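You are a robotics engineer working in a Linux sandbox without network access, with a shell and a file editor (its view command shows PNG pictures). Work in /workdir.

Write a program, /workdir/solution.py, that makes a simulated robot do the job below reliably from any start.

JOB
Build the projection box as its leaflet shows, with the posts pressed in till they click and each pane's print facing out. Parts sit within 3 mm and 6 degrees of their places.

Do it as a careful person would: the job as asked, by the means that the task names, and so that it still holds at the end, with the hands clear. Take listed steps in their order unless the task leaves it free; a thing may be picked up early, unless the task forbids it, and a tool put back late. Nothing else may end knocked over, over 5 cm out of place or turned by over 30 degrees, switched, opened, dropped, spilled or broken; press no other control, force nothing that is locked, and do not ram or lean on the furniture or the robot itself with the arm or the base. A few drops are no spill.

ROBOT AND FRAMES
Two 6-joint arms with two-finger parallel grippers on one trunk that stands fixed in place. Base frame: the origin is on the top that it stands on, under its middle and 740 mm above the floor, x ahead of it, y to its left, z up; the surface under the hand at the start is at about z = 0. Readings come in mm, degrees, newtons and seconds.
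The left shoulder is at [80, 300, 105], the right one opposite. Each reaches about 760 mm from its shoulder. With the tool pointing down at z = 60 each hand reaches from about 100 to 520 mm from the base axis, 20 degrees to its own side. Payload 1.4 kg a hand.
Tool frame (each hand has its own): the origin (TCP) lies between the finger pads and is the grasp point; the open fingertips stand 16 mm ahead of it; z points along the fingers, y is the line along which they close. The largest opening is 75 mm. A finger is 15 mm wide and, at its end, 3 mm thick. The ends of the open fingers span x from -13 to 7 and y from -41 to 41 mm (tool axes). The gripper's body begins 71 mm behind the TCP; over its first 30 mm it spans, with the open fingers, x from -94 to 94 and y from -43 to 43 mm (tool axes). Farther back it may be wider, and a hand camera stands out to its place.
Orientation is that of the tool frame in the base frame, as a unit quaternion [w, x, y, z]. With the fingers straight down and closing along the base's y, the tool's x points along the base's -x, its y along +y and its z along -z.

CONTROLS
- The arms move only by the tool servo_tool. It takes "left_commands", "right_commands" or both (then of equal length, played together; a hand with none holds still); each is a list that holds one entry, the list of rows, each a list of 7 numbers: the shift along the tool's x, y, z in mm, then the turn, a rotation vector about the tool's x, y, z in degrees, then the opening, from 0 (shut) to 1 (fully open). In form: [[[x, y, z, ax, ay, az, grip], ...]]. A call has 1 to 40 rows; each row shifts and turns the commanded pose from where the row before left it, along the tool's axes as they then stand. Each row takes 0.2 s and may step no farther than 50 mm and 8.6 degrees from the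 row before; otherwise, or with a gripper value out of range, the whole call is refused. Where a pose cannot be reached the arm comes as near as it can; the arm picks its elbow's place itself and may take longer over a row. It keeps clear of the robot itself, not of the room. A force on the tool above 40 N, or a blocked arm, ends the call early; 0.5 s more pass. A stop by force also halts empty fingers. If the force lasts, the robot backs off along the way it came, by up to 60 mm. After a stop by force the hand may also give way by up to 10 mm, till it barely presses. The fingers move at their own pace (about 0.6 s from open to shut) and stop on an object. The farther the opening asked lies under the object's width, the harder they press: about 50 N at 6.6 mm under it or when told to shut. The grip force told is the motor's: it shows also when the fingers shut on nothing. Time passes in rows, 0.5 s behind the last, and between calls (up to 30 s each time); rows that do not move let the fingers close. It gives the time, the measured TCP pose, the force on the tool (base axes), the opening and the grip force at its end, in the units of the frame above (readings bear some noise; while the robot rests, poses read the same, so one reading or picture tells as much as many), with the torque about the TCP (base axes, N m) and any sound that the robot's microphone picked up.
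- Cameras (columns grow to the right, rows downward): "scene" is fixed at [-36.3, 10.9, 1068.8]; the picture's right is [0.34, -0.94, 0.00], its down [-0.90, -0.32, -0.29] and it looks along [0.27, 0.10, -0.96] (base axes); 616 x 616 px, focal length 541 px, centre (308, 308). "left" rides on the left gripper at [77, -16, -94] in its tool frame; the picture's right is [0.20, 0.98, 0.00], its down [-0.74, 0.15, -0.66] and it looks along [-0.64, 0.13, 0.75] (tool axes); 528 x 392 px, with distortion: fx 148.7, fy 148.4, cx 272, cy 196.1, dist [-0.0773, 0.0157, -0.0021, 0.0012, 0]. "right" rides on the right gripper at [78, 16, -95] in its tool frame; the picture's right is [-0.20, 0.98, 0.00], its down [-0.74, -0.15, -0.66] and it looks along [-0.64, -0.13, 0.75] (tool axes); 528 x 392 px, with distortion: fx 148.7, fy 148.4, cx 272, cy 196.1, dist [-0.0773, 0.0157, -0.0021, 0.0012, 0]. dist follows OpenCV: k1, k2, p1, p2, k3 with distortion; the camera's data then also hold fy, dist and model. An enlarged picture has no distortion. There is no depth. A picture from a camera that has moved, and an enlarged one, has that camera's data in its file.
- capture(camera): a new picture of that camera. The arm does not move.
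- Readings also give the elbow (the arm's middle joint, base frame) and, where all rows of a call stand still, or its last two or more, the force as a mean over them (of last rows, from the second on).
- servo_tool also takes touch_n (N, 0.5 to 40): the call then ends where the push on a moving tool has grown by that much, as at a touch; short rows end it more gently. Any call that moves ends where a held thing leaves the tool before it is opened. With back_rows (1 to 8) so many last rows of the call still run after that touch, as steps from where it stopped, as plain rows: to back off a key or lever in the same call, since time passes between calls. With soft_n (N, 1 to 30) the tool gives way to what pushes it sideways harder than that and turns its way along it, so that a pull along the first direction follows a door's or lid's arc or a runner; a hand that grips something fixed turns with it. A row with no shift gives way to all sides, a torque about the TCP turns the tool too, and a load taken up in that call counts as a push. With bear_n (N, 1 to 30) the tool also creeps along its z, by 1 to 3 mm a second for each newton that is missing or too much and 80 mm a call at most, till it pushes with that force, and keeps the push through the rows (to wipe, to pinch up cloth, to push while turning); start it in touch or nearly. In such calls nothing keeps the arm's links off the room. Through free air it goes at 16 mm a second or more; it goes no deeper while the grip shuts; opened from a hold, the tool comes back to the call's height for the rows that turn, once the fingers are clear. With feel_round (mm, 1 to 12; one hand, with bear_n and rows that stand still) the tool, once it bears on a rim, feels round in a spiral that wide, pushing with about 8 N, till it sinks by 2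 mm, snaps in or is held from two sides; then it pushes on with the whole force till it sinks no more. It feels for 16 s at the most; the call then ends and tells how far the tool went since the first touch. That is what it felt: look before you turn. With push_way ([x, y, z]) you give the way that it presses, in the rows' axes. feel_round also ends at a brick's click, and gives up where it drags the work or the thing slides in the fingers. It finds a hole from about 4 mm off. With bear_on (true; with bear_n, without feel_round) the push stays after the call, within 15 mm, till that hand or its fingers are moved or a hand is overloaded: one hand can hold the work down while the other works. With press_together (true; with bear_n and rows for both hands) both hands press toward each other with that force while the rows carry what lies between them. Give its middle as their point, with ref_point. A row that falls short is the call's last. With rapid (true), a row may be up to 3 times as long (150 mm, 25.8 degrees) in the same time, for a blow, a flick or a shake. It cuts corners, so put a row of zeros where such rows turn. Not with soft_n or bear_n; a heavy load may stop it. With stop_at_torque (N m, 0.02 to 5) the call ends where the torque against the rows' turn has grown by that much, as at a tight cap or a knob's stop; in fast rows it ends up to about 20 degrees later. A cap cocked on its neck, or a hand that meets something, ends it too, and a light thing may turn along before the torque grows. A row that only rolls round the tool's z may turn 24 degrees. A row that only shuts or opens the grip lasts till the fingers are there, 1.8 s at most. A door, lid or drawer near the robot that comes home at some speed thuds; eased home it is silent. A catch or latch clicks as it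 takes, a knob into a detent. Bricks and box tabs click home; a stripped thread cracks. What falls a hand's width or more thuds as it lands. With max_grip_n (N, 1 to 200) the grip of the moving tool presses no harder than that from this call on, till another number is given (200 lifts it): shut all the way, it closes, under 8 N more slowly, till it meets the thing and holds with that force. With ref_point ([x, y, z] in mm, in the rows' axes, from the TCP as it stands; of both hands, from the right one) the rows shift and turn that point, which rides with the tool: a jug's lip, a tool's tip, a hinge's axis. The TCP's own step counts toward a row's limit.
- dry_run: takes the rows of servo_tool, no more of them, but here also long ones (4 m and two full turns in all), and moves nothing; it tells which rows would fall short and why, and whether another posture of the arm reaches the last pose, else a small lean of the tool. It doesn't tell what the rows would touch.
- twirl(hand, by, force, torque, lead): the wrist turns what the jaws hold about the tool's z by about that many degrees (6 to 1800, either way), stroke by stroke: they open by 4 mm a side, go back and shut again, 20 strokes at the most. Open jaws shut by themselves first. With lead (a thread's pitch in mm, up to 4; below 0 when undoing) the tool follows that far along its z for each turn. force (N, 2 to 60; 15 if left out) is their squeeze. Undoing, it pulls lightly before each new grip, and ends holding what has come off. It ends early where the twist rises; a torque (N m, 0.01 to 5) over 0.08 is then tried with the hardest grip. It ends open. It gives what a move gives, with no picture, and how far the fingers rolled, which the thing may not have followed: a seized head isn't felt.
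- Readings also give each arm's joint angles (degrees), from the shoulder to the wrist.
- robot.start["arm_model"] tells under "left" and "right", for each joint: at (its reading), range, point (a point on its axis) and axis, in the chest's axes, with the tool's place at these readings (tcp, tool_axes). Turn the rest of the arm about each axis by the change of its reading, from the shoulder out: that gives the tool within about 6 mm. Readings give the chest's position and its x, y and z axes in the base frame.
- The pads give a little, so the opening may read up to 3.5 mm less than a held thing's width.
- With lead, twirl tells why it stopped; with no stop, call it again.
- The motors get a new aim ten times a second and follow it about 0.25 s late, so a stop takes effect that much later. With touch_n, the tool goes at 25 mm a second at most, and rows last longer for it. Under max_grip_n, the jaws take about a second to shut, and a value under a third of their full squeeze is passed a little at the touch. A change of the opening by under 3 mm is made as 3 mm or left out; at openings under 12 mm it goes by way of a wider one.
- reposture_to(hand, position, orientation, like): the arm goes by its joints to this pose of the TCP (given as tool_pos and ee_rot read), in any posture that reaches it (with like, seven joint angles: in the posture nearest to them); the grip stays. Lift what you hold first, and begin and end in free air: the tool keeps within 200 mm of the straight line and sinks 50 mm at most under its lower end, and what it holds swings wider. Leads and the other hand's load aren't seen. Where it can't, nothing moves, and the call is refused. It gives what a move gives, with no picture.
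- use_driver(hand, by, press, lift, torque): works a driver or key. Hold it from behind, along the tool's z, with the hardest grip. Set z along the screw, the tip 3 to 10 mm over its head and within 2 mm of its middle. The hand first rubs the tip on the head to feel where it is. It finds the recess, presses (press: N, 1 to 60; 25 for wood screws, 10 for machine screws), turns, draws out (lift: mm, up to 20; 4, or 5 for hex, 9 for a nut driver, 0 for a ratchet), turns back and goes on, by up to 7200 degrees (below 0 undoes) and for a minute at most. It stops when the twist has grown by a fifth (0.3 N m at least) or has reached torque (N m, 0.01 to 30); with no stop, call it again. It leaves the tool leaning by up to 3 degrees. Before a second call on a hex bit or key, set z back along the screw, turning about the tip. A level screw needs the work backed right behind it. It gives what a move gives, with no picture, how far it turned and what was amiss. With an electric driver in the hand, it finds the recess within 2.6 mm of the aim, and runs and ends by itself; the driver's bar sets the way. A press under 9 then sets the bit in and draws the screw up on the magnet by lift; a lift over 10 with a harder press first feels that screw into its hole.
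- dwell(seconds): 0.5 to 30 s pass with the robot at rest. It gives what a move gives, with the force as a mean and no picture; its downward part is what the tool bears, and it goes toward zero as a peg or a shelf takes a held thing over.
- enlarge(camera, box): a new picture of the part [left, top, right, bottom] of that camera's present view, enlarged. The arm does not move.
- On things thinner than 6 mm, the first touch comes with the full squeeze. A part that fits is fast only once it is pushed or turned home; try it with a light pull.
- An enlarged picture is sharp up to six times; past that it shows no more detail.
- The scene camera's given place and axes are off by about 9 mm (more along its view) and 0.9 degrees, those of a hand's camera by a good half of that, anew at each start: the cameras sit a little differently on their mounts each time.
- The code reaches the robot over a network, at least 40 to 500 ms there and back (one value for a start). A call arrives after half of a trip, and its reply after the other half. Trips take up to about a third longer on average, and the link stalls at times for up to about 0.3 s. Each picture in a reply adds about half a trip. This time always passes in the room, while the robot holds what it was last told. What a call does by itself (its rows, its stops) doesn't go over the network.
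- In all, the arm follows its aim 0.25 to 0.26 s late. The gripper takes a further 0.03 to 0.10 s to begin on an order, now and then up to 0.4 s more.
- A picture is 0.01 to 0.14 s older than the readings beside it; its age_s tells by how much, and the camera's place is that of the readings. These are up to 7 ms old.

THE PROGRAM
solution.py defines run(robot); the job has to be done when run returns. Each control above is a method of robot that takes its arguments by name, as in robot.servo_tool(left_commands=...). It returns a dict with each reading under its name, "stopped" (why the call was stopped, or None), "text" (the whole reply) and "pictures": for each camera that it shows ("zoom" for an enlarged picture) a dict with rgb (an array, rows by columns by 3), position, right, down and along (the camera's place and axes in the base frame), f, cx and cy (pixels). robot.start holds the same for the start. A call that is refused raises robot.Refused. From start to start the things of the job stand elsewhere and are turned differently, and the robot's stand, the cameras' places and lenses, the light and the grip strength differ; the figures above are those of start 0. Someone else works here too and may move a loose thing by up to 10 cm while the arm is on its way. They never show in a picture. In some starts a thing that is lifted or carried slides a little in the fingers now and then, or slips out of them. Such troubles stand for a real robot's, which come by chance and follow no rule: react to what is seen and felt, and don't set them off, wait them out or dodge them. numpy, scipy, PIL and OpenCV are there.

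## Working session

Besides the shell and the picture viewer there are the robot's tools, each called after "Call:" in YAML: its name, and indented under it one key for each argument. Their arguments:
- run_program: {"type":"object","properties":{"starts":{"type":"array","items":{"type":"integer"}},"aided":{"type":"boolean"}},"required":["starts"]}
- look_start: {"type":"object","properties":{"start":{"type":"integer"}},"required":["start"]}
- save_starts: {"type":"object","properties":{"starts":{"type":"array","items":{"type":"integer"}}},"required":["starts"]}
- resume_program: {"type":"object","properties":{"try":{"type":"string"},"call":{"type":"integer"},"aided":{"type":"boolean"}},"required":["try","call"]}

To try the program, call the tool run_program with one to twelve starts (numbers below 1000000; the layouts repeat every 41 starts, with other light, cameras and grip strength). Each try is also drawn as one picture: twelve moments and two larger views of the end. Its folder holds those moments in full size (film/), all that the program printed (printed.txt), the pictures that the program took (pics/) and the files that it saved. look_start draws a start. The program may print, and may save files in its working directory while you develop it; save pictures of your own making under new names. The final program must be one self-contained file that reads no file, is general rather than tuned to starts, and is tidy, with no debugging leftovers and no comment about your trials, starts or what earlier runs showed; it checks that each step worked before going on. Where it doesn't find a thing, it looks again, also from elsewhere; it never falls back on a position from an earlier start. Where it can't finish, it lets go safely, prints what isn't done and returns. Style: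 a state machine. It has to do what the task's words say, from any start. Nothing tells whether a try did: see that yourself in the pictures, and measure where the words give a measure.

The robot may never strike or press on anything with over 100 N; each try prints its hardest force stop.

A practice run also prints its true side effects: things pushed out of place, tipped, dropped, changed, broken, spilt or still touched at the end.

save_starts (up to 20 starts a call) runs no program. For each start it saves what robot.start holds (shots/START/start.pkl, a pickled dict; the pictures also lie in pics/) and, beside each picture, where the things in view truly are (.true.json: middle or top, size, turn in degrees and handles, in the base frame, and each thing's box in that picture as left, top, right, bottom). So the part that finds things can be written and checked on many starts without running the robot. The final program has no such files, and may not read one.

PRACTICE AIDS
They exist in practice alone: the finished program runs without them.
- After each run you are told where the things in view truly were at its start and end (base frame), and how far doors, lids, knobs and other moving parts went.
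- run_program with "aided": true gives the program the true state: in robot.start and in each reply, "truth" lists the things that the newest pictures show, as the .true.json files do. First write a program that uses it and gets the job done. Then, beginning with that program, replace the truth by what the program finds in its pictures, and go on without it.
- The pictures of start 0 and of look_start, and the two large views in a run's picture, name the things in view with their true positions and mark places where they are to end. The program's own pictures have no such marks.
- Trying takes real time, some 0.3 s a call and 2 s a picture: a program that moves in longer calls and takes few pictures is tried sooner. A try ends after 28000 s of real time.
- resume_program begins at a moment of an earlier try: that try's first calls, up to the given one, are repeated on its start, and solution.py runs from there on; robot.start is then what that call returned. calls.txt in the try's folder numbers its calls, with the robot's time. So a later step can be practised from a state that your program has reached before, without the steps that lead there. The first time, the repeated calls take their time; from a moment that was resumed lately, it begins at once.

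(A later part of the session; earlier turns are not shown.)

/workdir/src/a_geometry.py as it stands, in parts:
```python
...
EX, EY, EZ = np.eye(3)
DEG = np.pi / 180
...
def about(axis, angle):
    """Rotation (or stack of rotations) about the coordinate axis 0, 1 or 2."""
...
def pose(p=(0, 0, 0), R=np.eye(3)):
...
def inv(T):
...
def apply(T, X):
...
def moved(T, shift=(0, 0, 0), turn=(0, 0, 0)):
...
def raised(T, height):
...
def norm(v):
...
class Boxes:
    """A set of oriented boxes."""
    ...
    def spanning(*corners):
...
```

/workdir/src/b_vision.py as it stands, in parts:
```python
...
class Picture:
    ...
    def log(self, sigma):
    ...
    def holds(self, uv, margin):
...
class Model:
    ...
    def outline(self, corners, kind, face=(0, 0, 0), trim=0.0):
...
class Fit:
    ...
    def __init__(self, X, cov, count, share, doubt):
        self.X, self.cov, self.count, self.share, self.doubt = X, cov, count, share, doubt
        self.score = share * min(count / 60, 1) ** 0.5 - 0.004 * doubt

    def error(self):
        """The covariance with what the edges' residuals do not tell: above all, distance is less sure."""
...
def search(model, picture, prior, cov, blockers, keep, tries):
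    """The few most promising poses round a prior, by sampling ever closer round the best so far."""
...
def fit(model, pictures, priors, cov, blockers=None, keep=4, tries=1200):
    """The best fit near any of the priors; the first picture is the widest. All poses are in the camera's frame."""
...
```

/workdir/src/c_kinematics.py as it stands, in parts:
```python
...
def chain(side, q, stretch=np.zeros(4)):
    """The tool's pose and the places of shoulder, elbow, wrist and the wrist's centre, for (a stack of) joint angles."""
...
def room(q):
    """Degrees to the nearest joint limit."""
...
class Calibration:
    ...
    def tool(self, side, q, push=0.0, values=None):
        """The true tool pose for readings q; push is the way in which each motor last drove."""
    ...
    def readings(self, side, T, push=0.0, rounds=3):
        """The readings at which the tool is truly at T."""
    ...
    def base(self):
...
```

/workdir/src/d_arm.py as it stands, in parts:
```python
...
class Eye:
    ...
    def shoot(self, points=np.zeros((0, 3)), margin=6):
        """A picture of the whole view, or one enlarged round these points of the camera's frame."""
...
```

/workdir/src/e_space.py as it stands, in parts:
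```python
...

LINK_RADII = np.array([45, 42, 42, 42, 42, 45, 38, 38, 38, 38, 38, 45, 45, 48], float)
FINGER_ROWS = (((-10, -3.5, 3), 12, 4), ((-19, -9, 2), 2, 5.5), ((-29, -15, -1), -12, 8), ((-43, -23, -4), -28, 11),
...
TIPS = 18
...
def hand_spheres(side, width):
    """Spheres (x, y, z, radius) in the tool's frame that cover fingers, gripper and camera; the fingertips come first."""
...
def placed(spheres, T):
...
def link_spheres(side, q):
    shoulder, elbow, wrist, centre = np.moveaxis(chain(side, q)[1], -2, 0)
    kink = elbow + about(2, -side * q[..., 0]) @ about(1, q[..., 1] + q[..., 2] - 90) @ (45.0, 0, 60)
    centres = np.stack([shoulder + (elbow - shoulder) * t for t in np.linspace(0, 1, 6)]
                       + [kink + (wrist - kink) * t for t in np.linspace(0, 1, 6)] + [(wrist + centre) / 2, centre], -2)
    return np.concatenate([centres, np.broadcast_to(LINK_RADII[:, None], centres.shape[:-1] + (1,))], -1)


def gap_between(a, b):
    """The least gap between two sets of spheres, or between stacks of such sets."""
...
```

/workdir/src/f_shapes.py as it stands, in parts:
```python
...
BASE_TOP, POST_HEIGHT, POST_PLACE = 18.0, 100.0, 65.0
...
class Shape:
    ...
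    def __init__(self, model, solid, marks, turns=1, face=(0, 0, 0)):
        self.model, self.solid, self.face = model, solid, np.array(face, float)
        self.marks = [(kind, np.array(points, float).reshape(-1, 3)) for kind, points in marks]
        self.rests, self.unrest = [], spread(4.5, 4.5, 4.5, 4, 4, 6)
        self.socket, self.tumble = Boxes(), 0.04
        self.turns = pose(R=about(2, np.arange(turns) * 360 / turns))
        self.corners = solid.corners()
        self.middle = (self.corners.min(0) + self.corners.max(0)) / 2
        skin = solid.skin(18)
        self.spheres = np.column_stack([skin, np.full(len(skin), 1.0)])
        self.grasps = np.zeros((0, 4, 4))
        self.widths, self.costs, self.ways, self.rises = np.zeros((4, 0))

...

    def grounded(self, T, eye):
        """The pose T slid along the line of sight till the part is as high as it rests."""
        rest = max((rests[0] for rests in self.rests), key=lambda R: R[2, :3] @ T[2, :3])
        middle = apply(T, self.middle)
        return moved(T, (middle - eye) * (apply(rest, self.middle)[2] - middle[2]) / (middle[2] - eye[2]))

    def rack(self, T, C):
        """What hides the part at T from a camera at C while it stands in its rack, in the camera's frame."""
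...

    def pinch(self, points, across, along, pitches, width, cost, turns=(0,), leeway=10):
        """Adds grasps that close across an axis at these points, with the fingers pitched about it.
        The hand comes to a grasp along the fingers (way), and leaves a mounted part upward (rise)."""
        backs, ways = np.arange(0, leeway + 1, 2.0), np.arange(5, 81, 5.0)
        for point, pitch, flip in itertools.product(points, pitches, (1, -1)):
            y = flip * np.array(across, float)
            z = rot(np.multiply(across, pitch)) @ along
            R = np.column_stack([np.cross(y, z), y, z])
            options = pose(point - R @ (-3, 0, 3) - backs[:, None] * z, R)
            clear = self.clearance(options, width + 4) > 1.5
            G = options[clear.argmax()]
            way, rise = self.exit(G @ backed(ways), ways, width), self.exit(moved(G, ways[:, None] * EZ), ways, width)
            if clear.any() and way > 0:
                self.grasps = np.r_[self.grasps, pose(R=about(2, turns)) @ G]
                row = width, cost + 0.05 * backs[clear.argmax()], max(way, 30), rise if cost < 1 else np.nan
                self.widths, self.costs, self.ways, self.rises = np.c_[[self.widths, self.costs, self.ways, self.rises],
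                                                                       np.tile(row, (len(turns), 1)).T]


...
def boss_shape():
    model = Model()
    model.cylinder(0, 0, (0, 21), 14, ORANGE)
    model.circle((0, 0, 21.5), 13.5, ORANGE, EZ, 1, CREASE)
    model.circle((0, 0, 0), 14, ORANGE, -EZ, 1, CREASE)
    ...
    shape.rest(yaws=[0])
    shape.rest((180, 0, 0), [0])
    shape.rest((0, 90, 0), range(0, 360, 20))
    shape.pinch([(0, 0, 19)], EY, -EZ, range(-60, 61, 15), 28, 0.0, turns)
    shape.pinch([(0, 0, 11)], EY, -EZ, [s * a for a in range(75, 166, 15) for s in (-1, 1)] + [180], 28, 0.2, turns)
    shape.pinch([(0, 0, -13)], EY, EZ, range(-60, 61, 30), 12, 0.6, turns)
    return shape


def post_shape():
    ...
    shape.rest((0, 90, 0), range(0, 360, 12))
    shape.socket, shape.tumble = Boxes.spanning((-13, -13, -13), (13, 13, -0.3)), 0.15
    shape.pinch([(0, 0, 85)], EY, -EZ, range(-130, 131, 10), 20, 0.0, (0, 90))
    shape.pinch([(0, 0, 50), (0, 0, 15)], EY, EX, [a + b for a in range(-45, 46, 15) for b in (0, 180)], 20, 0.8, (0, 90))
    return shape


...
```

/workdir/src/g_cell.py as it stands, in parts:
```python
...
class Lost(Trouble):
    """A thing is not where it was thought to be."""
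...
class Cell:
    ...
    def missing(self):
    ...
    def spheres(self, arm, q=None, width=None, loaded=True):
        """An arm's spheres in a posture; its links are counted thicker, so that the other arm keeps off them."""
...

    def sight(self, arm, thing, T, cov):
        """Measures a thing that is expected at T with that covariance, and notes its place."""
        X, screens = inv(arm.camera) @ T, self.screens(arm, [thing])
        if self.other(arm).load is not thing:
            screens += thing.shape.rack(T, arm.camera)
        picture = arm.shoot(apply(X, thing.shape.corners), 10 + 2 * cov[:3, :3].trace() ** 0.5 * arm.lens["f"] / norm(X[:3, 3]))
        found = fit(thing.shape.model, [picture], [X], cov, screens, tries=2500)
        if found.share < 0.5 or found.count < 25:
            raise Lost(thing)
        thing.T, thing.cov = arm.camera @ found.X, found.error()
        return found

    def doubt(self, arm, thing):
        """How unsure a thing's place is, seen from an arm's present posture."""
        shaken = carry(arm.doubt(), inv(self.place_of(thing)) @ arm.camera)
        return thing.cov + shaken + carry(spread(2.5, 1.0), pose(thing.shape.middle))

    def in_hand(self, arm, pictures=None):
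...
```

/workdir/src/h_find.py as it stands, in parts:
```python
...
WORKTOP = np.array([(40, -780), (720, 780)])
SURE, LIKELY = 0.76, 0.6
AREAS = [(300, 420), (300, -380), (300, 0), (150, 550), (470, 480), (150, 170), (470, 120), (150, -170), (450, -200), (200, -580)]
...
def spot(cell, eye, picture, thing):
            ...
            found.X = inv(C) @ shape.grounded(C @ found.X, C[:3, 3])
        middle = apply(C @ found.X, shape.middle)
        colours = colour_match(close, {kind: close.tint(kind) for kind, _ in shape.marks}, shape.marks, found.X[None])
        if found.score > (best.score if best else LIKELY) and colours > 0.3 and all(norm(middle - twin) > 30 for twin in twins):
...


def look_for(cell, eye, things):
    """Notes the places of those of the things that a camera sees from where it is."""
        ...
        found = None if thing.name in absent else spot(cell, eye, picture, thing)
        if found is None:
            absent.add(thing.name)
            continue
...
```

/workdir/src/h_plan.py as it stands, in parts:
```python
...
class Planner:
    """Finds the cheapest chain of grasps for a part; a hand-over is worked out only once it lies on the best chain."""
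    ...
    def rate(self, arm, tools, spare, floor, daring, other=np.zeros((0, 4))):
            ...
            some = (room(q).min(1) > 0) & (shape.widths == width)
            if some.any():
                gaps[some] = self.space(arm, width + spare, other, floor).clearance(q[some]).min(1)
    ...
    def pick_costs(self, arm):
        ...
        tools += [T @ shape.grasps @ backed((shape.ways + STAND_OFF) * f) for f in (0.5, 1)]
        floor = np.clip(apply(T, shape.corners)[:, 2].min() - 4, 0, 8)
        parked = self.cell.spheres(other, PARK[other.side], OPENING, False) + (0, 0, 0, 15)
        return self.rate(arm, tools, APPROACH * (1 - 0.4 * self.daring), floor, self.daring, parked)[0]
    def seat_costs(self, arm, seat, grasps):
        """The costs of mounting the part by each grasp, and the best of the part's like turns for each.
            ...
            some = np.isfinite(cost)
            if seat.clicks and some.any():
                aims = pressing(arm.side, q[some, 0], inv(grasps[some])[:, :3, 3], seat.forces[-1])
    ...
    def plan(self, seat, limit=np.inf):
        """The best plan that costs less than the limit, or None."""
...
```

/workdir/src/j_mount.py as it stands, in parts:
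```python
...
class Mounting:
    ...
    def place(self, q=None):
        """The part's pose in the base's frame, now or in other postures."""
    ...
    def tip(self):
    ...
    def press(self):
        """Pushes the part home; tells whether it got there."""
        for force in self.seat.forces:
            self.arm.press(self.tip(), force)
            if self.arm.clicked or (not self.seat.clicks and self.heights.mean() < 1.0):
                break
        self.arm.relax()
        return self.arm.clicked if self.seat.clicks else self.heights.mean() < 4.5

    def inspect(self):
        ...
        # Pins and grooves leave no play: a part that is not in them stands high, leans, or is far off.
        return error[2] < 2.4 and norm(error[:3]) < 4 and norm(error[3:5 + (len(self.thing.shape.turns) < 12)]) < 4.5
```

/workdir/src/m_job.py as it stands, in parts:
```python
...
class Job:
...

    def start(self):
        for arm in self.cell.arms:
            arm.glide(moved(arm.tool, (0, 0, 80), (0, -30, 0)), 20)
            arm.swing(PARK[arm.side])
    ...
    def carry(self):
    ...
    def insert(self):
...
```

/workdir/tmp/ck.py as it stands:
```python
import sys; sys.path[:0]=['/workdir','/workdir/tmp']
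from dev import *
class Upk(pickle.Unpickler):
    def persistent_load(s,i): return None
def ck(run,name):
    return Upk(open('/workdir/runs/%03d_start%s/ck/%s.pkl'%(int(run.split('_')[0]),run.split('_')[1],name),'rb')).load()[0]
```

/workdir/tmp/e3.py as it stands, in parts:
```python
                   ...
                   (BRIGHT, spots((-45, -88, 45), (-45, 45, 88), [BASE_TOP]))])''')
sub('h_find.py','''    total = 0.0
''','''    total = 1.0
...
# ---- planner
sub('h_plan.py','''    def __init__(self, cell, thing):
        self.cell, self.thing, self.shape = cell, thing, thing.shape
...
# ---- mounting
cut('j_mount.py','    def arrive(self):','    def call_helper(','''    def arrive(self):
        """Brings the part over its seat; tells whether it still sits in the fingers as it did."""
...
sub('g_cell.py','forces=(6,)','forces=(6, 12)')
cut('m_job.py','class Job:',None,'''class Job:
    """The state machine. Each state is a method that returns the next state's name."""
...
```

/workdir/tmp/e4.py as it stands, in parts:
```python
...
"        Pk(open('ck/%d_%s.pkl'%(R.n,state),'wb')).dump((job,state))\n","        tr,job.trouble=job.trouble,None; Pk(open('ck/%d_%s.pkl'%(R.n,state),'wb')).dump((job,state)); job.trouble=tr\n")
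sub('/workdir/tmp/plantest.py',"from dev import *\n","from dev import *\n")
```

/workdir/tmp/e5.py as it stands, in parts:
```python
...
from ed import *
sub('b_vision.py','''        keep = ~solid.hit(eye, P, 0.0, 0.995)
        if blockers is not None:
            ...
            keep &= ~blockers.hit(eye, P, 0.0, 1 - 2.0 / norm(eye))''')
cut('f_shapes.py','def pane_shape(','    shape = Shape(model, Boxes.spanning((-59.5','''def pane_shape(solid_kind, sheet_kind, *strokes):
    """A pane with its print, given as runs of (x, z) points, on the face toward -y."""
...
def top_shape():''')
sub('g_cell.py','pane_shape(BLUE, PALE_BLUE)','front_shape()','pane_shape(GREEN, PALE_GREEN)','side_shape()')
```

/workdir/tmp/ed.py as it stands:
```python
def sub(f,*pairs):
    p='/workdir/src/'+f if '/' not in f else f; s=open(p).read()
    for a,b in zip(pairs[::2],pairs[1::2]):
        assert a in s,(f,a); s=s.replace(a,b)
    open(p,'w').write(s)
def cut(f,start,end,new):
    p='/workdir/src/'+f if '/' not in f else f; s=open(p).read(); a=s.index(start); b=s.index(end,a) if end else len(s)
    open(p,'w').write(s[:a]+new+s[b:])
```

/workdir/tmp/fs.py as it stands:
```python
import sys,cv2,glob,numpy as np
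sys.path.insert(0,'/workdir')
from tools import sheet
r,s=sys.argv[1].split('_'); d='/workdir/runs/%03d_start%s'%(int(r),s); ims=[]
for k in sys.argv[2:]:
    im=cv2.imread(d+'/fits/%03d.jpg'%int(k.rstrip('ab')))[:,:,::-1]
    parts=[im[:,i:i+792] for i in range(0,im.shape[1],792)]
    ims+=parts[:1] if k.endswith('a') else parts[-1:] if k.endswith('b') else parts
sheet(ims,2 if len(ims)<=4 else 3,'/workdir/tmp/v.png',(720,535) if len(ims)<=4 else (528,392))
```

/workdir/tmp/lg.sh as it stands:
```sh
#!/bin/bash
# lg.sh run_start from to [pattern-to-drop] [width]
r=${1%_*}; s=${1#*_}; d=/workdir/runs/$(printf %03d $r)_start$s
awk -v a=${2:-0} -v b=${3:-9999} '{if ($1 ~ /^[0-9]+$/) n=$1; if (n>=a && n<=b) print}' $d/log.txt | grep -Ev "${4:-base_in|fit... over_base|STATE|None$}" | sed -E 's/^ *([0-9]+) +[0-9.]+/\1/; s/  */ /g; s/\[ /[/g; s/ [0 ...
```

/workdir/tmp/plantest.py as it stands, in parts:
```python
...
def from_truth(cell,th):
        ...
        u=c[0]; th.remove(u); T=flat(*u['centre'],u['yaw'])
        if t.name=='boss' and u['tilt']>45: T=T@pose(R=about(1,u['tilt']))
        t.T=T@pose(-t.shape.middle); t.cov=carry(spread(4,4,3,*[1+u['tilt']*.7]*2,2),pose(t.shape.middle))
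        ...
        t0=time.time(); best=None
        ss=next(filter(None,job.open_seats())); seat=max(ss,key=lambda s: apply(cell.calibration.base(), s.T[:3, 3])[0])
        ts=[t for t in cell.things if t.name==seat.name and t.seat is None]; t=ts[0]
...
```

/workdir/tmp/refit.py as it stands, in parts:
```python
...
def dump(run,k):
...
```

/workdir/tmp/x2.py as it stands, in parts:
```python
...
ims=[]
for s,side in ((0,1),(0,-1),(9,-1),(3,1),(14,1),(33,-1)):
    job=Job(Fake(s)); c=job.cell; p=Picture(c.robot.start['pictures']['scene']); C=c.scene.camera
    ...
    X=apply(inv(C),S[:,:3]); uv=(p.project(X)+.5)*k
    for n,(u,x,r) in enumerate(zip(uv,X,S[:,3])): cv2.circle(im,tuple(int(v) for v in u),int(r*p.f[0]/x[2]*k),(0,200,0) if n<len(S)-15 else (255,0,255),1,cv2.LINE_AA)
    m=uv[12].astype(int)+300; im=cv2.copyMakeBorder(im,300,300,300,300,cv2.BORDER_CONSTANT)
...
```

View /workdir/tmp/v.png

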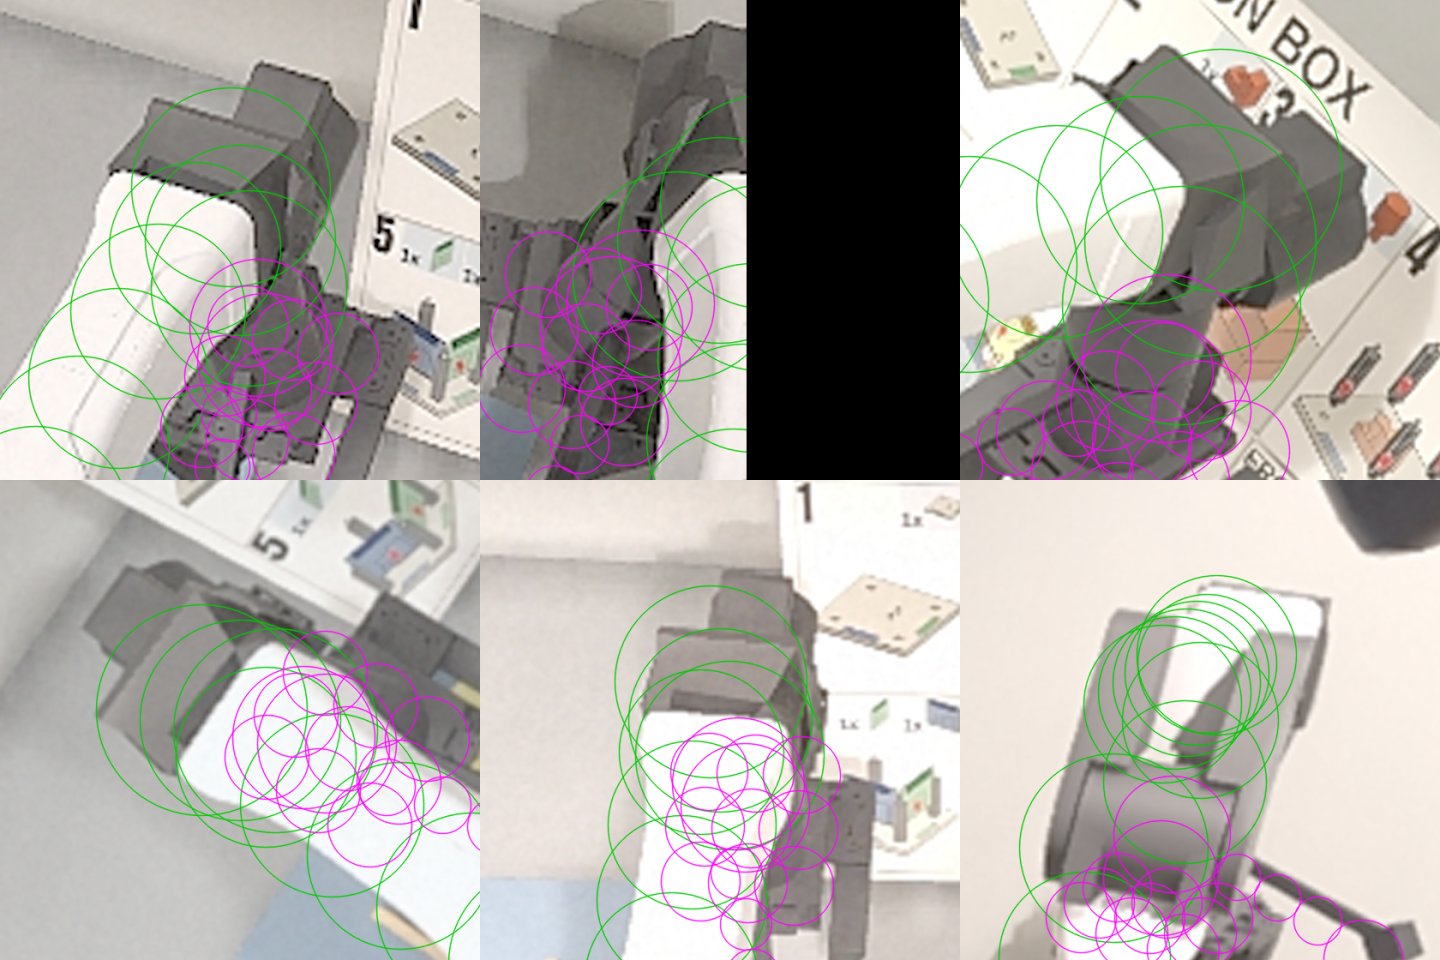

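```bash
cd /workdir/tmp; cat > e1.py <<'EOF'
from ed import *
sub('e_space.py','LINK_RADII = np.array([45, 42, 42, 42, 42, 45, 38, 38, 38, 38, 38, 45, 45, 48], float)','LINK_RADII = np.array([45, 42, 42, 42, 42, 45, 38, 38, 38, 38, 38, 45, 45, 48, 36, 40], float)',
'''    shoulder, elbow, wrist, centre = np.moveaxis(chain(side, q)[1], -2, 0)
    kink = elbow + about(2, -side * q[..., 0]) @ about(1, q[..., 1] + q[..., 2] - 90) @ (45.0, 0, 60)
    centres = np.stack([shoulder + (elbow - shoulder) * t for t in np.linspace(0, 1, 6)]
                       + [kink + (wrist - kink) * t for t in np.linspace(0, 1, 6)] + [(wrist + centre) / 2, centre], -2)
''','''    """Spheres that cover the upper arm, the forearm, and the wrist with the motor that stands out from it."""
    shoulder, elbow, wrist, centre = np.moveaxis(chain(side, q)[1], -2, 0)
    forearm = about(2, -side * q[..., 0]) @ about(1, q[..., 1] + q[..., 2] - 90)
    kink, out = elbow + forearm @ (45.0, 0, 60), forearm @ about(1, q[..., 3] - 90) @ EX
    centres = np.stack([shoulder + (elbow - shoulder) * t for t in np.linspace(0, 1, 6)]
                       + [kink + (wrist - kink) * t for t in np.linspace(0, 1, 6)]
                       + [(wrist + centre) / 2, centre, (wrist + centre) / 2 + 52 * out, centre + 58 * out], -2)
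''')
EOF
python e1.py; cd ..; sed -i 's/((0,1),(0,-1),(9,-1),(3,1),(14,1),(33,-1))/((0,1),(9,-1),(3,1))/; s/(0,200,0) if n<len(S)-15/((255,0,0) if n>13 else (0,200,0)) if n<len(S)-15/' tmp/x2.py; python tmp/x2.py; python - <<'EOF'
import sys; sys.path.insert(0,'/workdir/tmp')
from ck import *
j=ck('40_9','612_pass_on'); c=j.cell; L,R=c.arms
q1=np.array([21.1,13.9,78.3,76.7,30.3,93.2]); print('gap at contact',gap_between(c.spheres(R,q1),c.spheres(L)))
EOF
```

```text
gap at contact -29.092402
```

View /workdir/tmp/v.png

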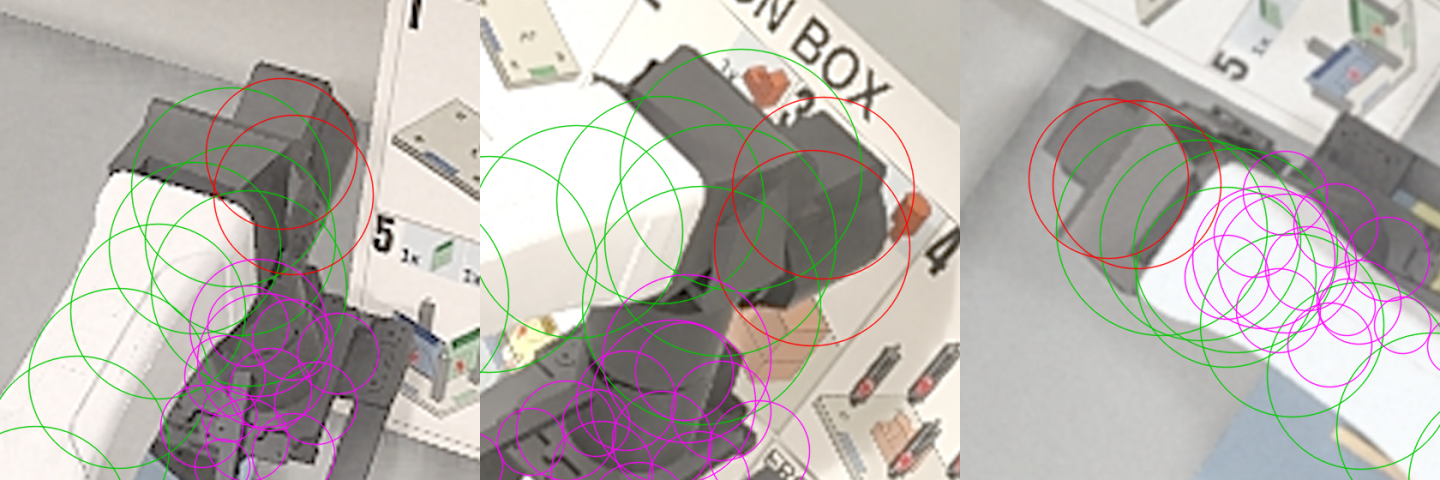

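```bash
cd /workdir; sed -i 's/45, 45, 48, 36, 40\]/45, 45, 48, 36, 38]/; s/centre + 58 \* out/centre + 54 * out/' src/e_space.py; ls runs/040_start4/ck runs/040_start12/ck | grep choose | tr '\n' ' '; cat > tmp/x1.py <<'EOF'
import sys; sys.path.insert(0,'/workdir/tmp')
from ck import *
for run,n in (('40_4','146_choose'),('40_12','137_choose')):
    j=ck(run,n); c=j.cell; t=c.things[3]; seat=j.steps[1][0]
    print(run,t.T.round(2)[:3],'low',apply(t.T,t.shape.corners)[:,2].min())
    for d in (0,1):
        P=Planner(c,t,d)
        pc=[P.pick_costs(a) for a in c.arms]; sc=[P.seat_costs(a,seat,t.shape.grasps)[0] for a in c.arms]
        print(d,[(np.isfinite(x).sum(),x.min().round(1)) for x in pc+sc])
        p=P.plan(seat); print(p and (p.cost,[(a.name,k) for a,k in p.holds]))
    a=c.arms[0]; sh=t.shape; tools=t.T@sh.grasps; q=a.readings(tools); ok=room(q)>5
    hand=np.array([placed(hand_spheres(1,w+15),T) for w,T in zip(sh.widths,tools)]); low=hand[...,2]-hand[...,3]
    down=np.argsort(tools[:,2,2])[:12]
    for k in down: print(k,'zdown %.2f'%tools[k,2,2],'y %.2f'%tools[k,2,1],'room %.0f'%room(q[k]),'tips %.1f body %.1f'%(low[k,:TIPS].min(),low[k,TIPS:].min()),'way',sh.ways[k],sh.widths[k],(inv(t.T)@tools[k])[:3,3].round())
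EOF
python tmp/x1.py
```

```text
137_choose.pkl 139_choose.pkl 140_choose.pkl 141_choose.pkl 142_choose.pkl 97_choose.pkl 106_choose.pkl 146_choose.pkl 148_choose.pkl 149_choose.pkl 150_choose.pkl 151_choose.pkl 40_4 [[ -0.     0.04   1.   222.19]
 [  0.07   1.    -0.04 161.72]
 [ -1.     0.07  -0.01  16.21]] low 3.4110904516170955
0 [(np.int64(0), np.float64(inf)), (np.int64(0), np.float64(inf)), (np.int64(36), np.float64(0.7)), (np.int64(72), np.float64(0.9))]
None
1 [(np.int64(0), np.float64(inf)), (np.int64(0), np.float64(inf)), (np.int64(48), np.float64(0.4)), (np.int64(72), np.float64(0.5))]
None
138 zdown -1.00 y -0.07 room -17 tips 1.3 body 33.7 way 40.0 28.0 [-3.  0. 14.]
132 zdown -1.00 y 0.07 room 37 tips 1.3 body 33.5 way 40.0 28.0 [-3.  0.  8.]
162 zdown -0.96 y -0.07 room -8 tips -0.1 body 22.6 way 40.0 28.0 [-4.  0. 13.]
156 zdown -0.96 y 0.07 room 40 tips 0.1 body 33.0 way 40.0 28.0 [-2.  0.  7.]
108 zdown -0.96 y 0.07 room 26 tips -0.2 body 22.1 way 40.0 28.0 [-4.  0.  9.]
114 zdown -0.96 y -0.07 room -25 tips 0.1 body 32.9 way 40.0 28.0 [-2.  0. 15.]
149 zdown -0.90 y 0.44 room -37 tips -7.1 body 18.9 way 40.0 28.0 [-3.  2. 14.]
155 zdown -0.90 y -0.44 room 37 tips -7.1 body 18.6 way 40.0 28.0 [-3.  2.  8.]
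179 zdown -0.87 y -0.44 room 25 tips -8.2 body 18.2 way 40.0 28.0 [-2.  1.  7.]
173 zdown -0.87 y 0.44 room -22 tips -8.4 body 8.9 way 40.0 28.0 [-3.  2. 13.]
125 zdown -0.87 y 0.44 room -51 tips -8.2 body 18.1 way 40.0 28.0 [-2.  1. 15.]
131 zdown -0.87 y -0.44 room 36 tips -8.5 body 8.3 way 40.0 28.0 [-3.  2.  9.]
40_12 [[ -0.14   0.67  -0.73 111.19]
 [  0.14  -0.71  -0.69 460.42]
 [ -0.98  -0.2    0.    16.19]] low 2.8275057819597045
0 [(np.int64(0), np.float64(inf)), (np.int64(0), np.float64(inf)), (np.int64(36), np.float64(0.8)), (np.int64(24), np.float64(1.8))]
None
1 [(np.int64(0), np.float64(inf)), (np.int64(0), np.float64(inf)), (np.int64(48), np.float64(0.5)), (np.int64(36), np.float64(1.2))]
None
132 zdown -0.98 y -0.20 room -34 tips -1.8 body 29.0 way 40.0 28.0 [-3.  0.  8.]
138 zdown -0.98 y 0.20 room 32 tips -1.8 body 28.9 way 40.0 28.0 [-3.  0. 14.]
133 zdown -0.95 y 0.31 room -4 tips -4.3 body 24.5 way 40.0 28.0 [-3. -2.  8.]
139 zdown -0.95 y -0.31 room 31 tips -4.4 body 24.3 way 40.0 28.0 [-3. -2. 14.]
114 zdown -0.95 y 0.20 room 23 tips -2.9 body 28.3 way 40.0 28.0 [-2.  0. 15.]
108 zdown -0.95 y -0.20 room -15 tips -3.2 body 18.0 way 40.0 28.0 [-4.  0.  9.]
162 zdown -0.94 y 0.20 room 32 tips -3.2 body 17.7 way 40.0 28.0 [-4.  0. 13.]
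156 zdown -0.94 y -0.20 room -45 tips -3.0 body 28.2 way 40.0 28.0 [-2.  0.  7.]
109 zdown -0.92 y 0.31 room 7 tips -5.7 body 13.8 way 40.0 28.0 [-3. -2.  9.]
115 zdown -0.92 y -0.31 room 34 tips -5.5 body 23.7 way 40.0 28.0 [-2. -1. 15.]
157 zdown -0.92 y 0.31 room -14 tips -5.5 body 23.7 way 40.0 28.0 [-2. -1.  7.]
163 zdown -0.92 y -0.31 room 23 tips -5.8 body 13.4 way 40.0 28.0 [-3. -2. 13.]
```

```bash
cd /workdir; tmp/lg.sh 40_14 333 385 "None$|nudge|landing|STATE|base_in|fit... spot|fit... over_base" 170 | head -34; grep -h SHIFT runs/040_*/log.txt | grep -E "board|base|leaflet"
```

```text
336 fit134 sight l post share 0.94 n 416 moved [-0.7 -2.4 0.2 0. -0.8 0.1] d 269
336 sight true error (2 0 0, 0 0)
336 plan post ([('l', 67, 29)], 1.4)
339 fit135 sight l post share 0.93 n 292 moved [-0.8 0.6 1.3 -0.9 0. 0.5] d 239
339 sight true error (2 0 1, 0 1)
348 fingers left 0.0 19.4 [1. -2. 2.]
349 text ['stops so far: 1, the hardest at 40 N', 'stopped in row 10 (left hand): the force on the tool passed its limit at 40 N (the readings are from after the stop); t
350 PRINT Setback in the state 'pick': stopped in row 10 (left hand): the force on the tool passed its limit at 40 N (the readings are from after the stop); the commanded
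350 TROUBLE drive:130 < follow:156 < glide:180 < pick:121 < step:30 Trouble
352 text ['stops so far: 1, the hardest at 40 N']
352 fingers right 48.3 48.3 [-0. -0. -0.]
353 fit136 in_hand l post share 0.69 n 430 moved [0.4 1.3 -4.2 -0. -0.2 -2.9] d 181
354 fit137 in_hand l post share 0.86 n 371 moved [-0.1 4.9 -35.6 2.5 0.4 -3. ] d 203
354 plan post ([('l', 67, 29)], 1.9)
355 text ['stops so far: 1, the hardest at 40 N']
357 fit138 in_hand l post share 0.91 n 321 moved [0.1 -1.8 2.7 -1.3 -0.2 -1. ] d 202
357 arrive True gaps [-1.2 0.7 59.1] rot [-0.8 0.1 -1.2] F [0. 0. -1.] w 4.5
358 text ['stops so far: 1, the hardest at 40 N']
360 text ['stops so far: 1, the hardest at 40 N']
361 hover gaps [1.6 2.5 19.9] rot [0.3 -0.4 -0.2] F [-1. 0. -1.] w 4.5
363 over_base left [1.6 3. 19. ] [0.6 -0.4 -1. ] sig [0.3 0.9 1.2 0.4 0.3 0.4]
365 over_base right [2. 3.1 17.6] [-1. 0. 1.8] sig [1.4 0.3 0.9 0.3 0.6 0.3]
365 gauge gaps [1.7 2.7 18.3] rot [-0.5 -0.4 0.6] F [-1. 0. -1.] w 4.5
366 text ['stops so far: 1, the hardest at 40 N']
367 text ['stops so far: 1, the hardest at 40 N']
367 align True gaps [-0.5 -1.6 17.5] rot [-1. -0.5 -0.1] F [-0. 0. 1.] w 4.5
369 over_base left [0.1 -1.2 17.6] [0.3 -0.5 -2.5] sig [0.3 0.9 1.2 0.4 0.3 0.4]
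371 over_base right [0.8 -1. 16.1] [-1.3 -0.3 0.3] sig [1.4 0.3 0.9 0.3 0.5 0.3]
371 gauge gaps [0.3 -1.6 17. ] rot [-0.9 -0.6 -0.9] F [-0. 0. 1.] w 4.5
372 text ['stops so far: 1, the hardest at 40 N']
372 align True gaps [-0.8 -1.6 16.8] rot [-0.8 -0.3 -0.2] F [0. -0. -0.] w 4.7
373 text ['stops so far: 1, the hardest at 40 N']
373 peck False gaps [-0.2 -0.4 12. ] rot [-0.1 -0.8 -0.2] F [-2. 2. 4.] w 4.7
374 text ['stops so far: 1, the hardest at 40 N']
```

```bash
cd /workdir; grep -E "^ ?349 " runs/040_start14/log.txt | cut -c1-500; tmp/lg.sh 40_14 373 420 "None$|nudge|landing|STATE|base_in|fit... spot|over_base|stops so" 120 | head -24; python tmp/fs.py 40_14 135 137; python - <<'EOF'
import sys; sys.path.insert(0,'/workdir/tmp')
from ck import *
j=ck('40_14','336_pick'); c=j.cell; L=c.arms[0]; t=j.plan.thing; k=j.plan.holds[0][1]
print(t.T[:3,3],t.lift,t.shape.grasps[k].round(2))
q=L.readings(np.array([raised(t.T,h)@t.shape.grasps[k] for h in (0,15,30,45)])); print(q.round(1))
j=ck('40_14','350_recover'); L=j.cell.arms[0]; print(L.q.round(1),L.force,(L.tool@L.hold)[:3,3],L.width)
EOF
```

```text
349  793.2    text ['stops so far: 1, the hardest at 40 N', 'stopped in row 10 (left hand): the force on the tool passed its limit at 40 N (the readings are from after the stop); the commanded pose is now the measured one']
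373 peck False gaps [-0.2 -0.4 12. ] rot [-0.1 -0.8 -0.2] F [-2. 2. 4.] w 4.7
374 press left 3.0 [317.1 131.3 17.7] [-0. 0. 6.] True
374 coax False gaps [-0.1 0.4 11.7] rot [0. -0.8 -0.2] F [-0. 0. 6.] w 4.7
377 back_off gaps [-0.9 -1.8 17.8] rot [-1. -0.2 -0.2] F [-0. -0. 0.] w 4.7
381 gauge gaps [-1.4 -1.7 18.1] rot [-1.3 -0.2 -0.7] F [-0. -0. 0.] w 4.7
381 align True gaps [-1.4 -1.7 18.1] rot [-1.3 -0.2 -0.7] F [-0. -0. 0.] w 4.7
382 peck False gaps [-0.6 0.5 11.1] rot [-0.3 -0.9 -0.9] F [-2. 2. 3.] w 4.7
383 press left 3.0 [316.3 131.1 16.7] [-1. 0. 7.] True
383 coax False gaps [-0.4 1.1 10.7] rot [-0.1 -1. -1. ] F [-1. 0. 7.] w 4.7
386 back_off gaps [-1.4 -1.3 16.5] rot [-1.1 -0.3 -0.8] F [-0. -0. -0.] w 4.7
392 gauge gaps [-1. -1.2 15.9] rot [-0.4 -0.2 -2. ] F [-0. -0. -0.] w 4.7
397 align True gaps [-1.2 -2.1 17.1] rot [-0.8 0.3 -0.7] F [-0. -0. -0.] w 4.7
398 peck False gaps [-0.4 -0.8 11.6] rot [0. -0.3 -0.7] F [-2. 1. 4.] w 4.7
399 press left 3.0 [318. 131.8 17.4] [-0. -1. 8.] True
399 coax False gaps [0.3 -0.5 11.4] rot [0.1 -0.3 -0.7] F [-0. -1. 8.] w 4.7
402 back_off gaps [-1. -2.8 17. ] rot [-0.9 0.3 -0.6] F [0. 0. 0.] w 4.7
406 gauge gaps [-1.5 -2.3 17.7] rot [-0.8 0.3 -0.6] F [0. 0. 0.] w 4.7
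408 align True gaps [-1. -0.5 16.7] rot [-0.5 0.2 -0.7] F [0. -0. -0.] w 4.7
412 gauge gaps [-0.3 -1.2 16.2] rot [-0.6 -0.3 -1.4] F [0. -0. -0.] w 4.7
413 align True gaps [-0.1 -0.4 17.6] rot [-0.8 -0.1 -1.1] F [-1. -0. 0.] w 4.7
414 peck True gaps [0.5 0.3 7.5] rot [0.6 -1.1 -1.1] F [-0. 1. -0.] w 4.7
415 lower gaps [0.6 0.7 1.7] rot [0.2 -0.1 -0. ] F [2. -4. 3.] w 4.7
416 press left 10 [313. 133.1 5.1] [-1. 1. 11.] False
417 press left 17 [310.8 133.4 2.2] [1. -0. 19.] True
[ 193.29 -211.36   20.2 ] 45.0 [[ 0.    1.   -0.    0.  ]
 [ 0.87 -0.   -0.5   4.1 ]
 [-0.5   0.   -0.87 86.1 ]
 [ 0.    0.    0.    1.  ]]
[[ 73.9  41.2  53.3  54.3  76.3 -18.7]
 [ 73.8  42.1  48.2  58.5  76.3 -18.7]
 [ 73.8  43.8  41.8  63.2  76.2 -18.7]
 [ 73.8  46.6  33.2  69.1  76.2 -18.8]]
[ 73.6  42.3  41.5  63.1  76.1 -18.3] [0.5 0.5 0.4] [ 195.36 -214.67   65.83] 4.5
```

View /workdir/tmp/v.png

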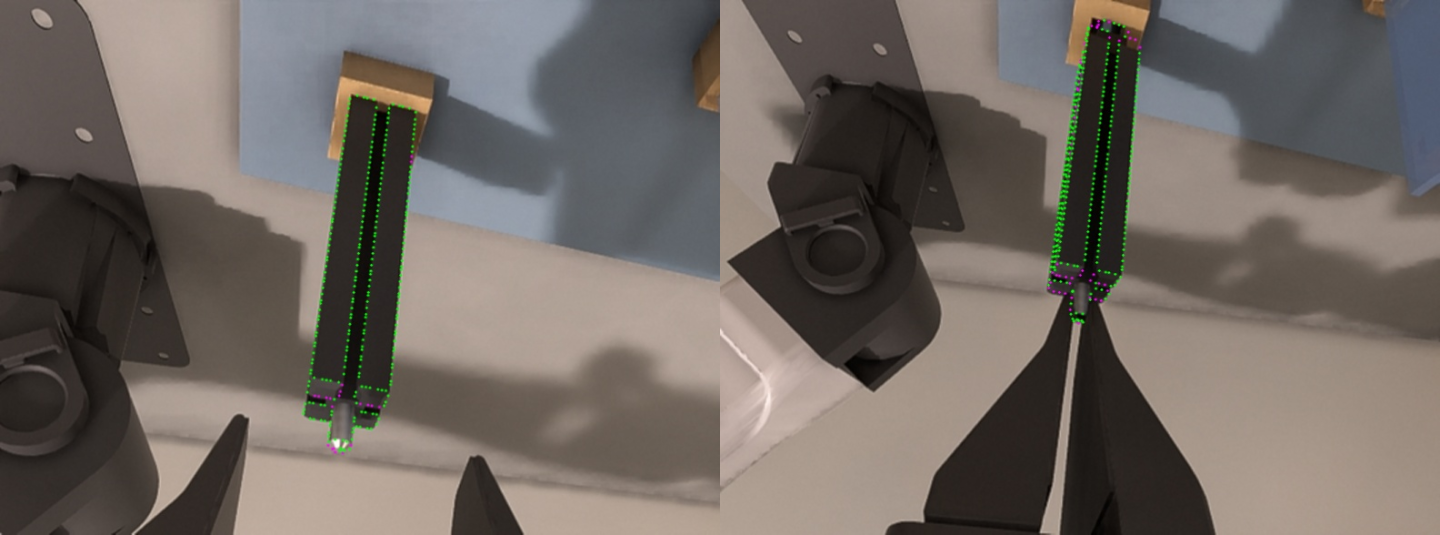

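```bash
cd /workdir/tmp; cat > e1.py <<'EOF'
from ed import *
sub('f_shapes.py',
'''        self.socket, self.tumble = Boxes(), 0.04
''','''        self.socket, self.tumble, self.reversal = Boxes(), 0.04, None
''',
'''    def grounded(self, T, eye):
        """The pose T slid along the line of sight till the part is as high as it rests."""
        rest = max((rests[0] for rests in self.rests), key=lambda R: R[2, :3] @ T[2, :3])
        middle = apply(T, self.middle)
        return moved(T, (middle - eye) * (apply(rest, self.middle)[2] - middle[2]) / (middle[2] - eye[2]))
''','''    def rest_like(self, T):
        return max((rests[0] for rests in self.rests), key=lambda R: R[2, 2] * T[2, 2] + norm(R[2, :2]) * norm(T[2, :2])
                   if len(self.turns) > 1 else R[2, :3] @ T[2, :3])

    def grounded(self, T, eye):
        """The pose T slid along the line of sight till the part is as high as it rests."""
        middle = apply(T, self.middle)
        return moved(T, (middle - eye) * (apply(self.rest_like(T), self.middle)[2] - middle[2]) / (middle[2] - eye[2]))

    def levelled(self, T):
        """The pose of a lying round part, spun so that one of its grasps closes level."""
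        lies = self.round and abs(T[2, 2]) < 0.7
        return T @ pose(R=about(2, lies * np.arctan2(-T[2, 1], -T[2, 0]) / DEG))

    def may_be_reversed(self, T):
        """Whether the part could also rest end for end in much the same outline."""
        return self.reversal is not None and abs(self.rest_like(T @ self.reversal)[2, 2] + T[2, 2]) < 0.5
''',
'''        self.turns = pose(R=about(2, np.arange(turns) * 360 / turns))
''','''        self.turns, self.round = pose(R=about(2, np.arange(turns) * 360 / turns)), turns >= 12
''',
'''turns=(0,), leeway=10):''','''turns=(0,), leeway=10, depth=3):''',
'''R @ (-3, 0, 3) -''','''R @ (-3, 0, depth) -''',
'''    shape.pinch([(0, 0, 11)], EY, -EZ, [s * a for a in range(75, 166, 15) for s in (-1, 1)] + [180], 28, 0.2, turns)
''','''    shape.pinch([(0, 0, 11)], EY, -EZ, [s * a for a in (75, 90, 105) for s in (-1, 1)], 28, 0.2, turns, depth=7.5)
    shape.pinch([(0, 0, 5)], EY, -EZ, range(120, 241, 15), 28, 0.2, turns)
''',
'''    shape.rest((0, 90, 0), range(0, 360, 20))
    shape.pinch([(0, 0, 19)]''','''    shape.rest((0, 90, 0), range(0, 360, 20))
    shape.reversal = pose((0, 0, 21.5), about(0, 180))
    shape.pinch([(0, 0, 19)]''',
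'''    shape.socket, shape.tumble = Boxes.spanning((-13, -13, -13), (13, 13, -0.3)), 0.15
''','''    shape.socket, shape.tumble = Boxes.spanning((-13, -13, -13), (13, 13, -0.3)), 0.15
    shape.reversal = pose((0, 0, POST_HEIGHT - 1.4), about(0, 180))
''')
sub('j_mount.py','''norm(error[3:5 + (len(self.thing.shape.turns) < 12)]) < 4.5''','''norm(error[3:6 - self.thing.shape.round]) < 4.5''',
'''            self.arm.press(self.tip(), force)
            if self.arm.clicked or''','''            try:
                self.arm.press(self.tip(), force)
            except Trouble:
                break
            if self.arm.clicked or''')
sub('b_vision.py','''        self.score = share * min(count / 60, 1) ** 0.5 - 0.004 * doubt
''','''        self.score = share * min(count / 60, 1) ** 0.5 - 0.004 * doubt
        self.evidence = count * (2 * share - 1)
''')
cut('g_cell.py','    def sight(','    def doubt(self, arm, thing)','''    def sight(self, arm, thing, T, cov):
        """Measures a thing that is expected at T with that covariance, and notes its place."""
        shape, X, screens, loose = thing.shape, inv(arm.camera) @ T, self.screens(arm, [thing]), self.other(arm).load is not thing
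        two_ways = loose and shape.may_be_reversed(T)
        corners = np.r_[shape.corners, apply(shape.reversal, shape.corners)] if two_ways else shape.corners
        screens += shape.rack(T, arm.camera) if loose else Boxes()
        picture = arm.shoot(apply(X, corners), 10 + 2 * cov[:3, :3].trace() ** 0.5 * arm.lens["f"] / norm(X[:3, 3]))
        found = fit(shape.model, [picture], [X], cov, screens, tries=2500)
        if two_ways:
            other = fit(shape.model, [picture], [found.X @ shape.reversal], carry(cov, inv(shape.reversal)) / 4, screens)
            found = other if other.evidence > 1.05 * found.evidence else found
        if found.share < 0.5 or found.count < 25:
            raise Lost(thing)
        thing.T, thing.cov = shape.levelled(arm.camera @ found.X) if loose else arm.camera @ found.X, found.error()
        return found

''')
sub('h_find.py','''        middle = apply(C @ found.X, shape.middle)
''','''        found.X = inv(C) @ shape.levelled(C @ found.X)
        middle = apply(C @ found.X, shape.middle)
''','''def look_for(cell, eye, things):''','''def look_for(cell, eye, things, least=LIKELY):''','''        if found is None:
            absent.add''','''        if found is None or found.score < least:
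            absent.add''')
sub('h_plan.py','''        floor = np.clip(apply(T, shape.corners)[:, 2].min() - 4, 0, 8)
''','''        lowest = apply(T, shape.corners)[:, 2].min()
        floor = np.clip(lowest - 4, min(lowest, 0), 8)
''','''            if seat.clicks and some.any():''','''            if some.any():''')
sub('m_job.py','''    def start(self):
''','''    def start(self):
        look_for(self.cell, self.cell.scene, self.cell.missing(), CERTAIN)
''')
sub('h_find.py','SURE, LIKELY = 0.76, 0.6','CERTAIN, SURE, LIKELY = 0.85, 0.76, 0.6')
EOF
python e1.py; grep -n "def carry" -A4 ../src/a_geometry.py; cat > x1.py <<'EOF'
import sys; sys.path.insert(0,'/workdir/tmp')
from refit import *
import re
sh=boss_shape()
for d in sorted(glob.glob('/workdir/runs/03[789]_*')+glob.glob('/workdir/runs/040_*')):
  run='%d_%s'%(int(d.split('/')[-1][:3]),d.split('start')[1]); line=run
  for l in open(d+'/log.txt'):
    m=re.search(r'fit(\d+) (sight) (\w) boss share (\S+)',l)
    if not m: continue
    try: model,pics,priors,cov,bl,kw,X=dump(run,int(m[1]))
    except Exception as e: continue
    f=fit(sh.model,pics,priors,cov,bl,**kw); g=fit(sh.model,pics,[f.X@sh.reversal],carry(cov,inv(sh.reversal))/4,bl)
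    line+='  %d/%d%s'%(f.evidence,g.evidence,'*' if g.evidence>1.05*f.evidence else '')
  print(line)
EOF
python x1.py
```

```text
97:def carry(cov, T):
98-    A = adjoint(T)
99-    return A @ cov @ A.T
100-
101-
37_0  107/36  157/18
37_2  103/32  106/27
37_6  105/28  120/45
38_10  111/29  158/24
38_3  112/34  176/-37
38_5  103/28  111/36
38_8  109/22  151/24
39_11  125/30  153/35
39_13  111/19  99/-15
39_5  118/36  120/27  113/27  114/26  132/18
39_8
40_1  111/18  138/8
40_12
40_14  80/144*  78/171*
40_18  105/27  119/12
40_3  138/9  162/-1
40_4
40_7  141/71  190/69  119/-1
40_9  136/38  160/44
```

```bash
cd /workdir/tmp; python - <<'EOF'
from ed import *
sub('/workdir/tmp/plantest.py',"seat=max(ss,key=lambda s: apply(cell.calibration.base(), s.T[:3, 3])[0])","seat=max(ss,key=job.hardness)",
"        if t.name=='boss' and u['tilt']>45: T=T@pose(R=about(1,u['tilt']))","        if t.name=='boss' and u['tilt']>45: T=t.shape.levelled(T@pose(R=about(1,u['tilt'])))")
EOF
(OMP_NUM_THREADS=1 python plantest.py $(seq 0 2 40) > p0.txt 2>&1 &) ; OMP_NUM_THREADS=1 python plantest.py $(seq 1 2 39) > p1.txt 2>&1; sleep 20; cat p0.txt p1.txt | sort -n | sed -E 's/ po:/ /g; s/\([0-9]+s\)//g'
```

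```text
 0 bl:L1 bo:L2! R1 L0 L1 LRL6 gr:L2 bl:R1 to:L2
 1 bl:L1 bo:NONE RLR7 L1 L1 LRL6 bl:L2 gr:RLR8 to:L1
 2 bl:L1 bo:L1 L1 L0 L1 LRL6 gr:R2 bl:LRL7 to:L1
 3 bl:L0 bo:L2 R1 L1 R1 R3 gr:L4 bl:LR7 to:L2
 4 bl:L1 bo:LR6 L1 R1 L6 R2 gr:LRL8 bl:LRL7 to:LRL8
 5 bl:L1 bo:L1 L1 L1 R1 LRL7 bl:LR5 gr:RLR9 to:L2
 6 bl:L2 bo:L1 R2 R1 R2 R2 gr:R3 bl:LRL7 to:L2
 7 bl:L1 bo:RL5 R1 L1 R1 LRL7 gr:RLR9 bl:LRL7 to:L1
 8 bl:L1 bo:L2! R1 L0 L1 LRL6 gr:RLR7 bl:R1 to:L1
 9 bl:L1 bo:R2 RLRL12 R2 R0 R1 bl:RLR7 gr:RLRL10 to:RLR8
10 bl:L1 bo:L2 L0 L2 LRL6 LRL6 gr:RLR8 bl:L0 to:L1
11 bl:L0 bo:L1 L0 L0 L0 L1 bl:LRL7 gr:LRL7 to:L1
12 bl:L0 bo:LR8 R1 L1 LRL7 RLRL14! gr:R5 bl:LRL7 to:L1
13 bl:L0 bo:L1 R1 R0 L0 L2 bl:LRL8 gr:R1 to:L1
14 bl:L0 bo:LR5 R2 L0 L0 L2 gr:LRL9 bl:RLR7 to:L3
15 bl:LRL10 bo:L2 L0 R2 R1 R2 bl:L2 gr:RLR8 to:L1
16 bl:L1 bo:L1 R1 L0 R1 L3 bl:LRL7 gr:R1 to:L1
17 bl:R1 bo:RLR7 R1 R2! R0 R1 gr:RLRL10 bl:RLR7 to:R1
18 bl:L0 bo:? R1 L0 L1 LRL7 gr:L1 bl:R1 to:L3
19 bl:L0 bo:L1 R2 R0 L0 L4 bl:LRL7 gr:R1 to:L1
20 bl:L0 bo:L1 R1 L0 L1 R2 gr:LRL8 bl:RLR7 to:LRL8
21 bl:L0 bo:L1 L0 L0 L0 L1 bl:LRL8 gr:LRL7 to:L1
22 bl:L1 bo:R1 R1 L1 R1 R3 bl:RLR10 gr:RLR8 to:LRL7
23 bl:L0 bo:L1 R1 L0 L1 R2 gr:R2 bl:LRL7 to:LRL7
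24 bl:L3! bo:L2 R1 R2 R1 LRL7 bl:L1 gr:RLR8 to:LRL7
25 bl:L1 bo:L2 R1 L0 L1 LRL6 gr:LRL7 bl:L1 to:L1
26 bl:L0 bo:L2 L0 L0 L1 L1 gr:LRL7 bl:L1 to:L1
27 bl:L1 bo:L1 L1 L0 L1 L1 bl:LRL7 gr:R1 to:L1
28 bl:L0 bo:L1 R2 L0 L1 LRL6 gr:R2 bl:R1 to:L2
29 bl:L1 bo:L1 R1 L0 L1 LRL6 bl:R1 gr:L1 to:L2
30 bl:R1 bo:R2 R1 R0 R0 R1 bl:R3 gr:RL6 to:LRL8
31 bl:L1 bo:R1 RLRL12 R0 R0 R2 bl:RL5 gr:RLR9 to:L2
32 bl:L1 bo:L1 L1 L0 L0 L1 bl:LRL7 gr:LRL7 to:LRL7
33 bl:R0 bo:L2 RLRL12 R0 R0 R1 bl:RL5 gr:RLR7 to:L1
34 bl:L1 bo:L2! R1 L1 L1 R2 bl:R1 gr:RLR7 to:L4
35 bl:R0 bo:L2 R1 R0 R0 R2 gr:R1 bl:RLR7 to:R2
36 bl:L4 bo:L1 L1 L0 R1 L1 bl:LRL7 gr:R1 to:L2
37 bl:L1 bo:L1 L0 L0 L0 L3 bl:RLR8 gr:LRL7 to:L1
38 bl:L2 bo:L1 L0 L0 L1 L1 gr:R1 bl:LRL7 to:L1
39 bl:L1 bo:L1 L0 L0 L4 LRL6 bl:RLR8 gr:LRL7 to:L2
40 bl:R1 bo:R1 R1 R0 R1 R1 gr:RLR8 bl:RL5 to:R2
```

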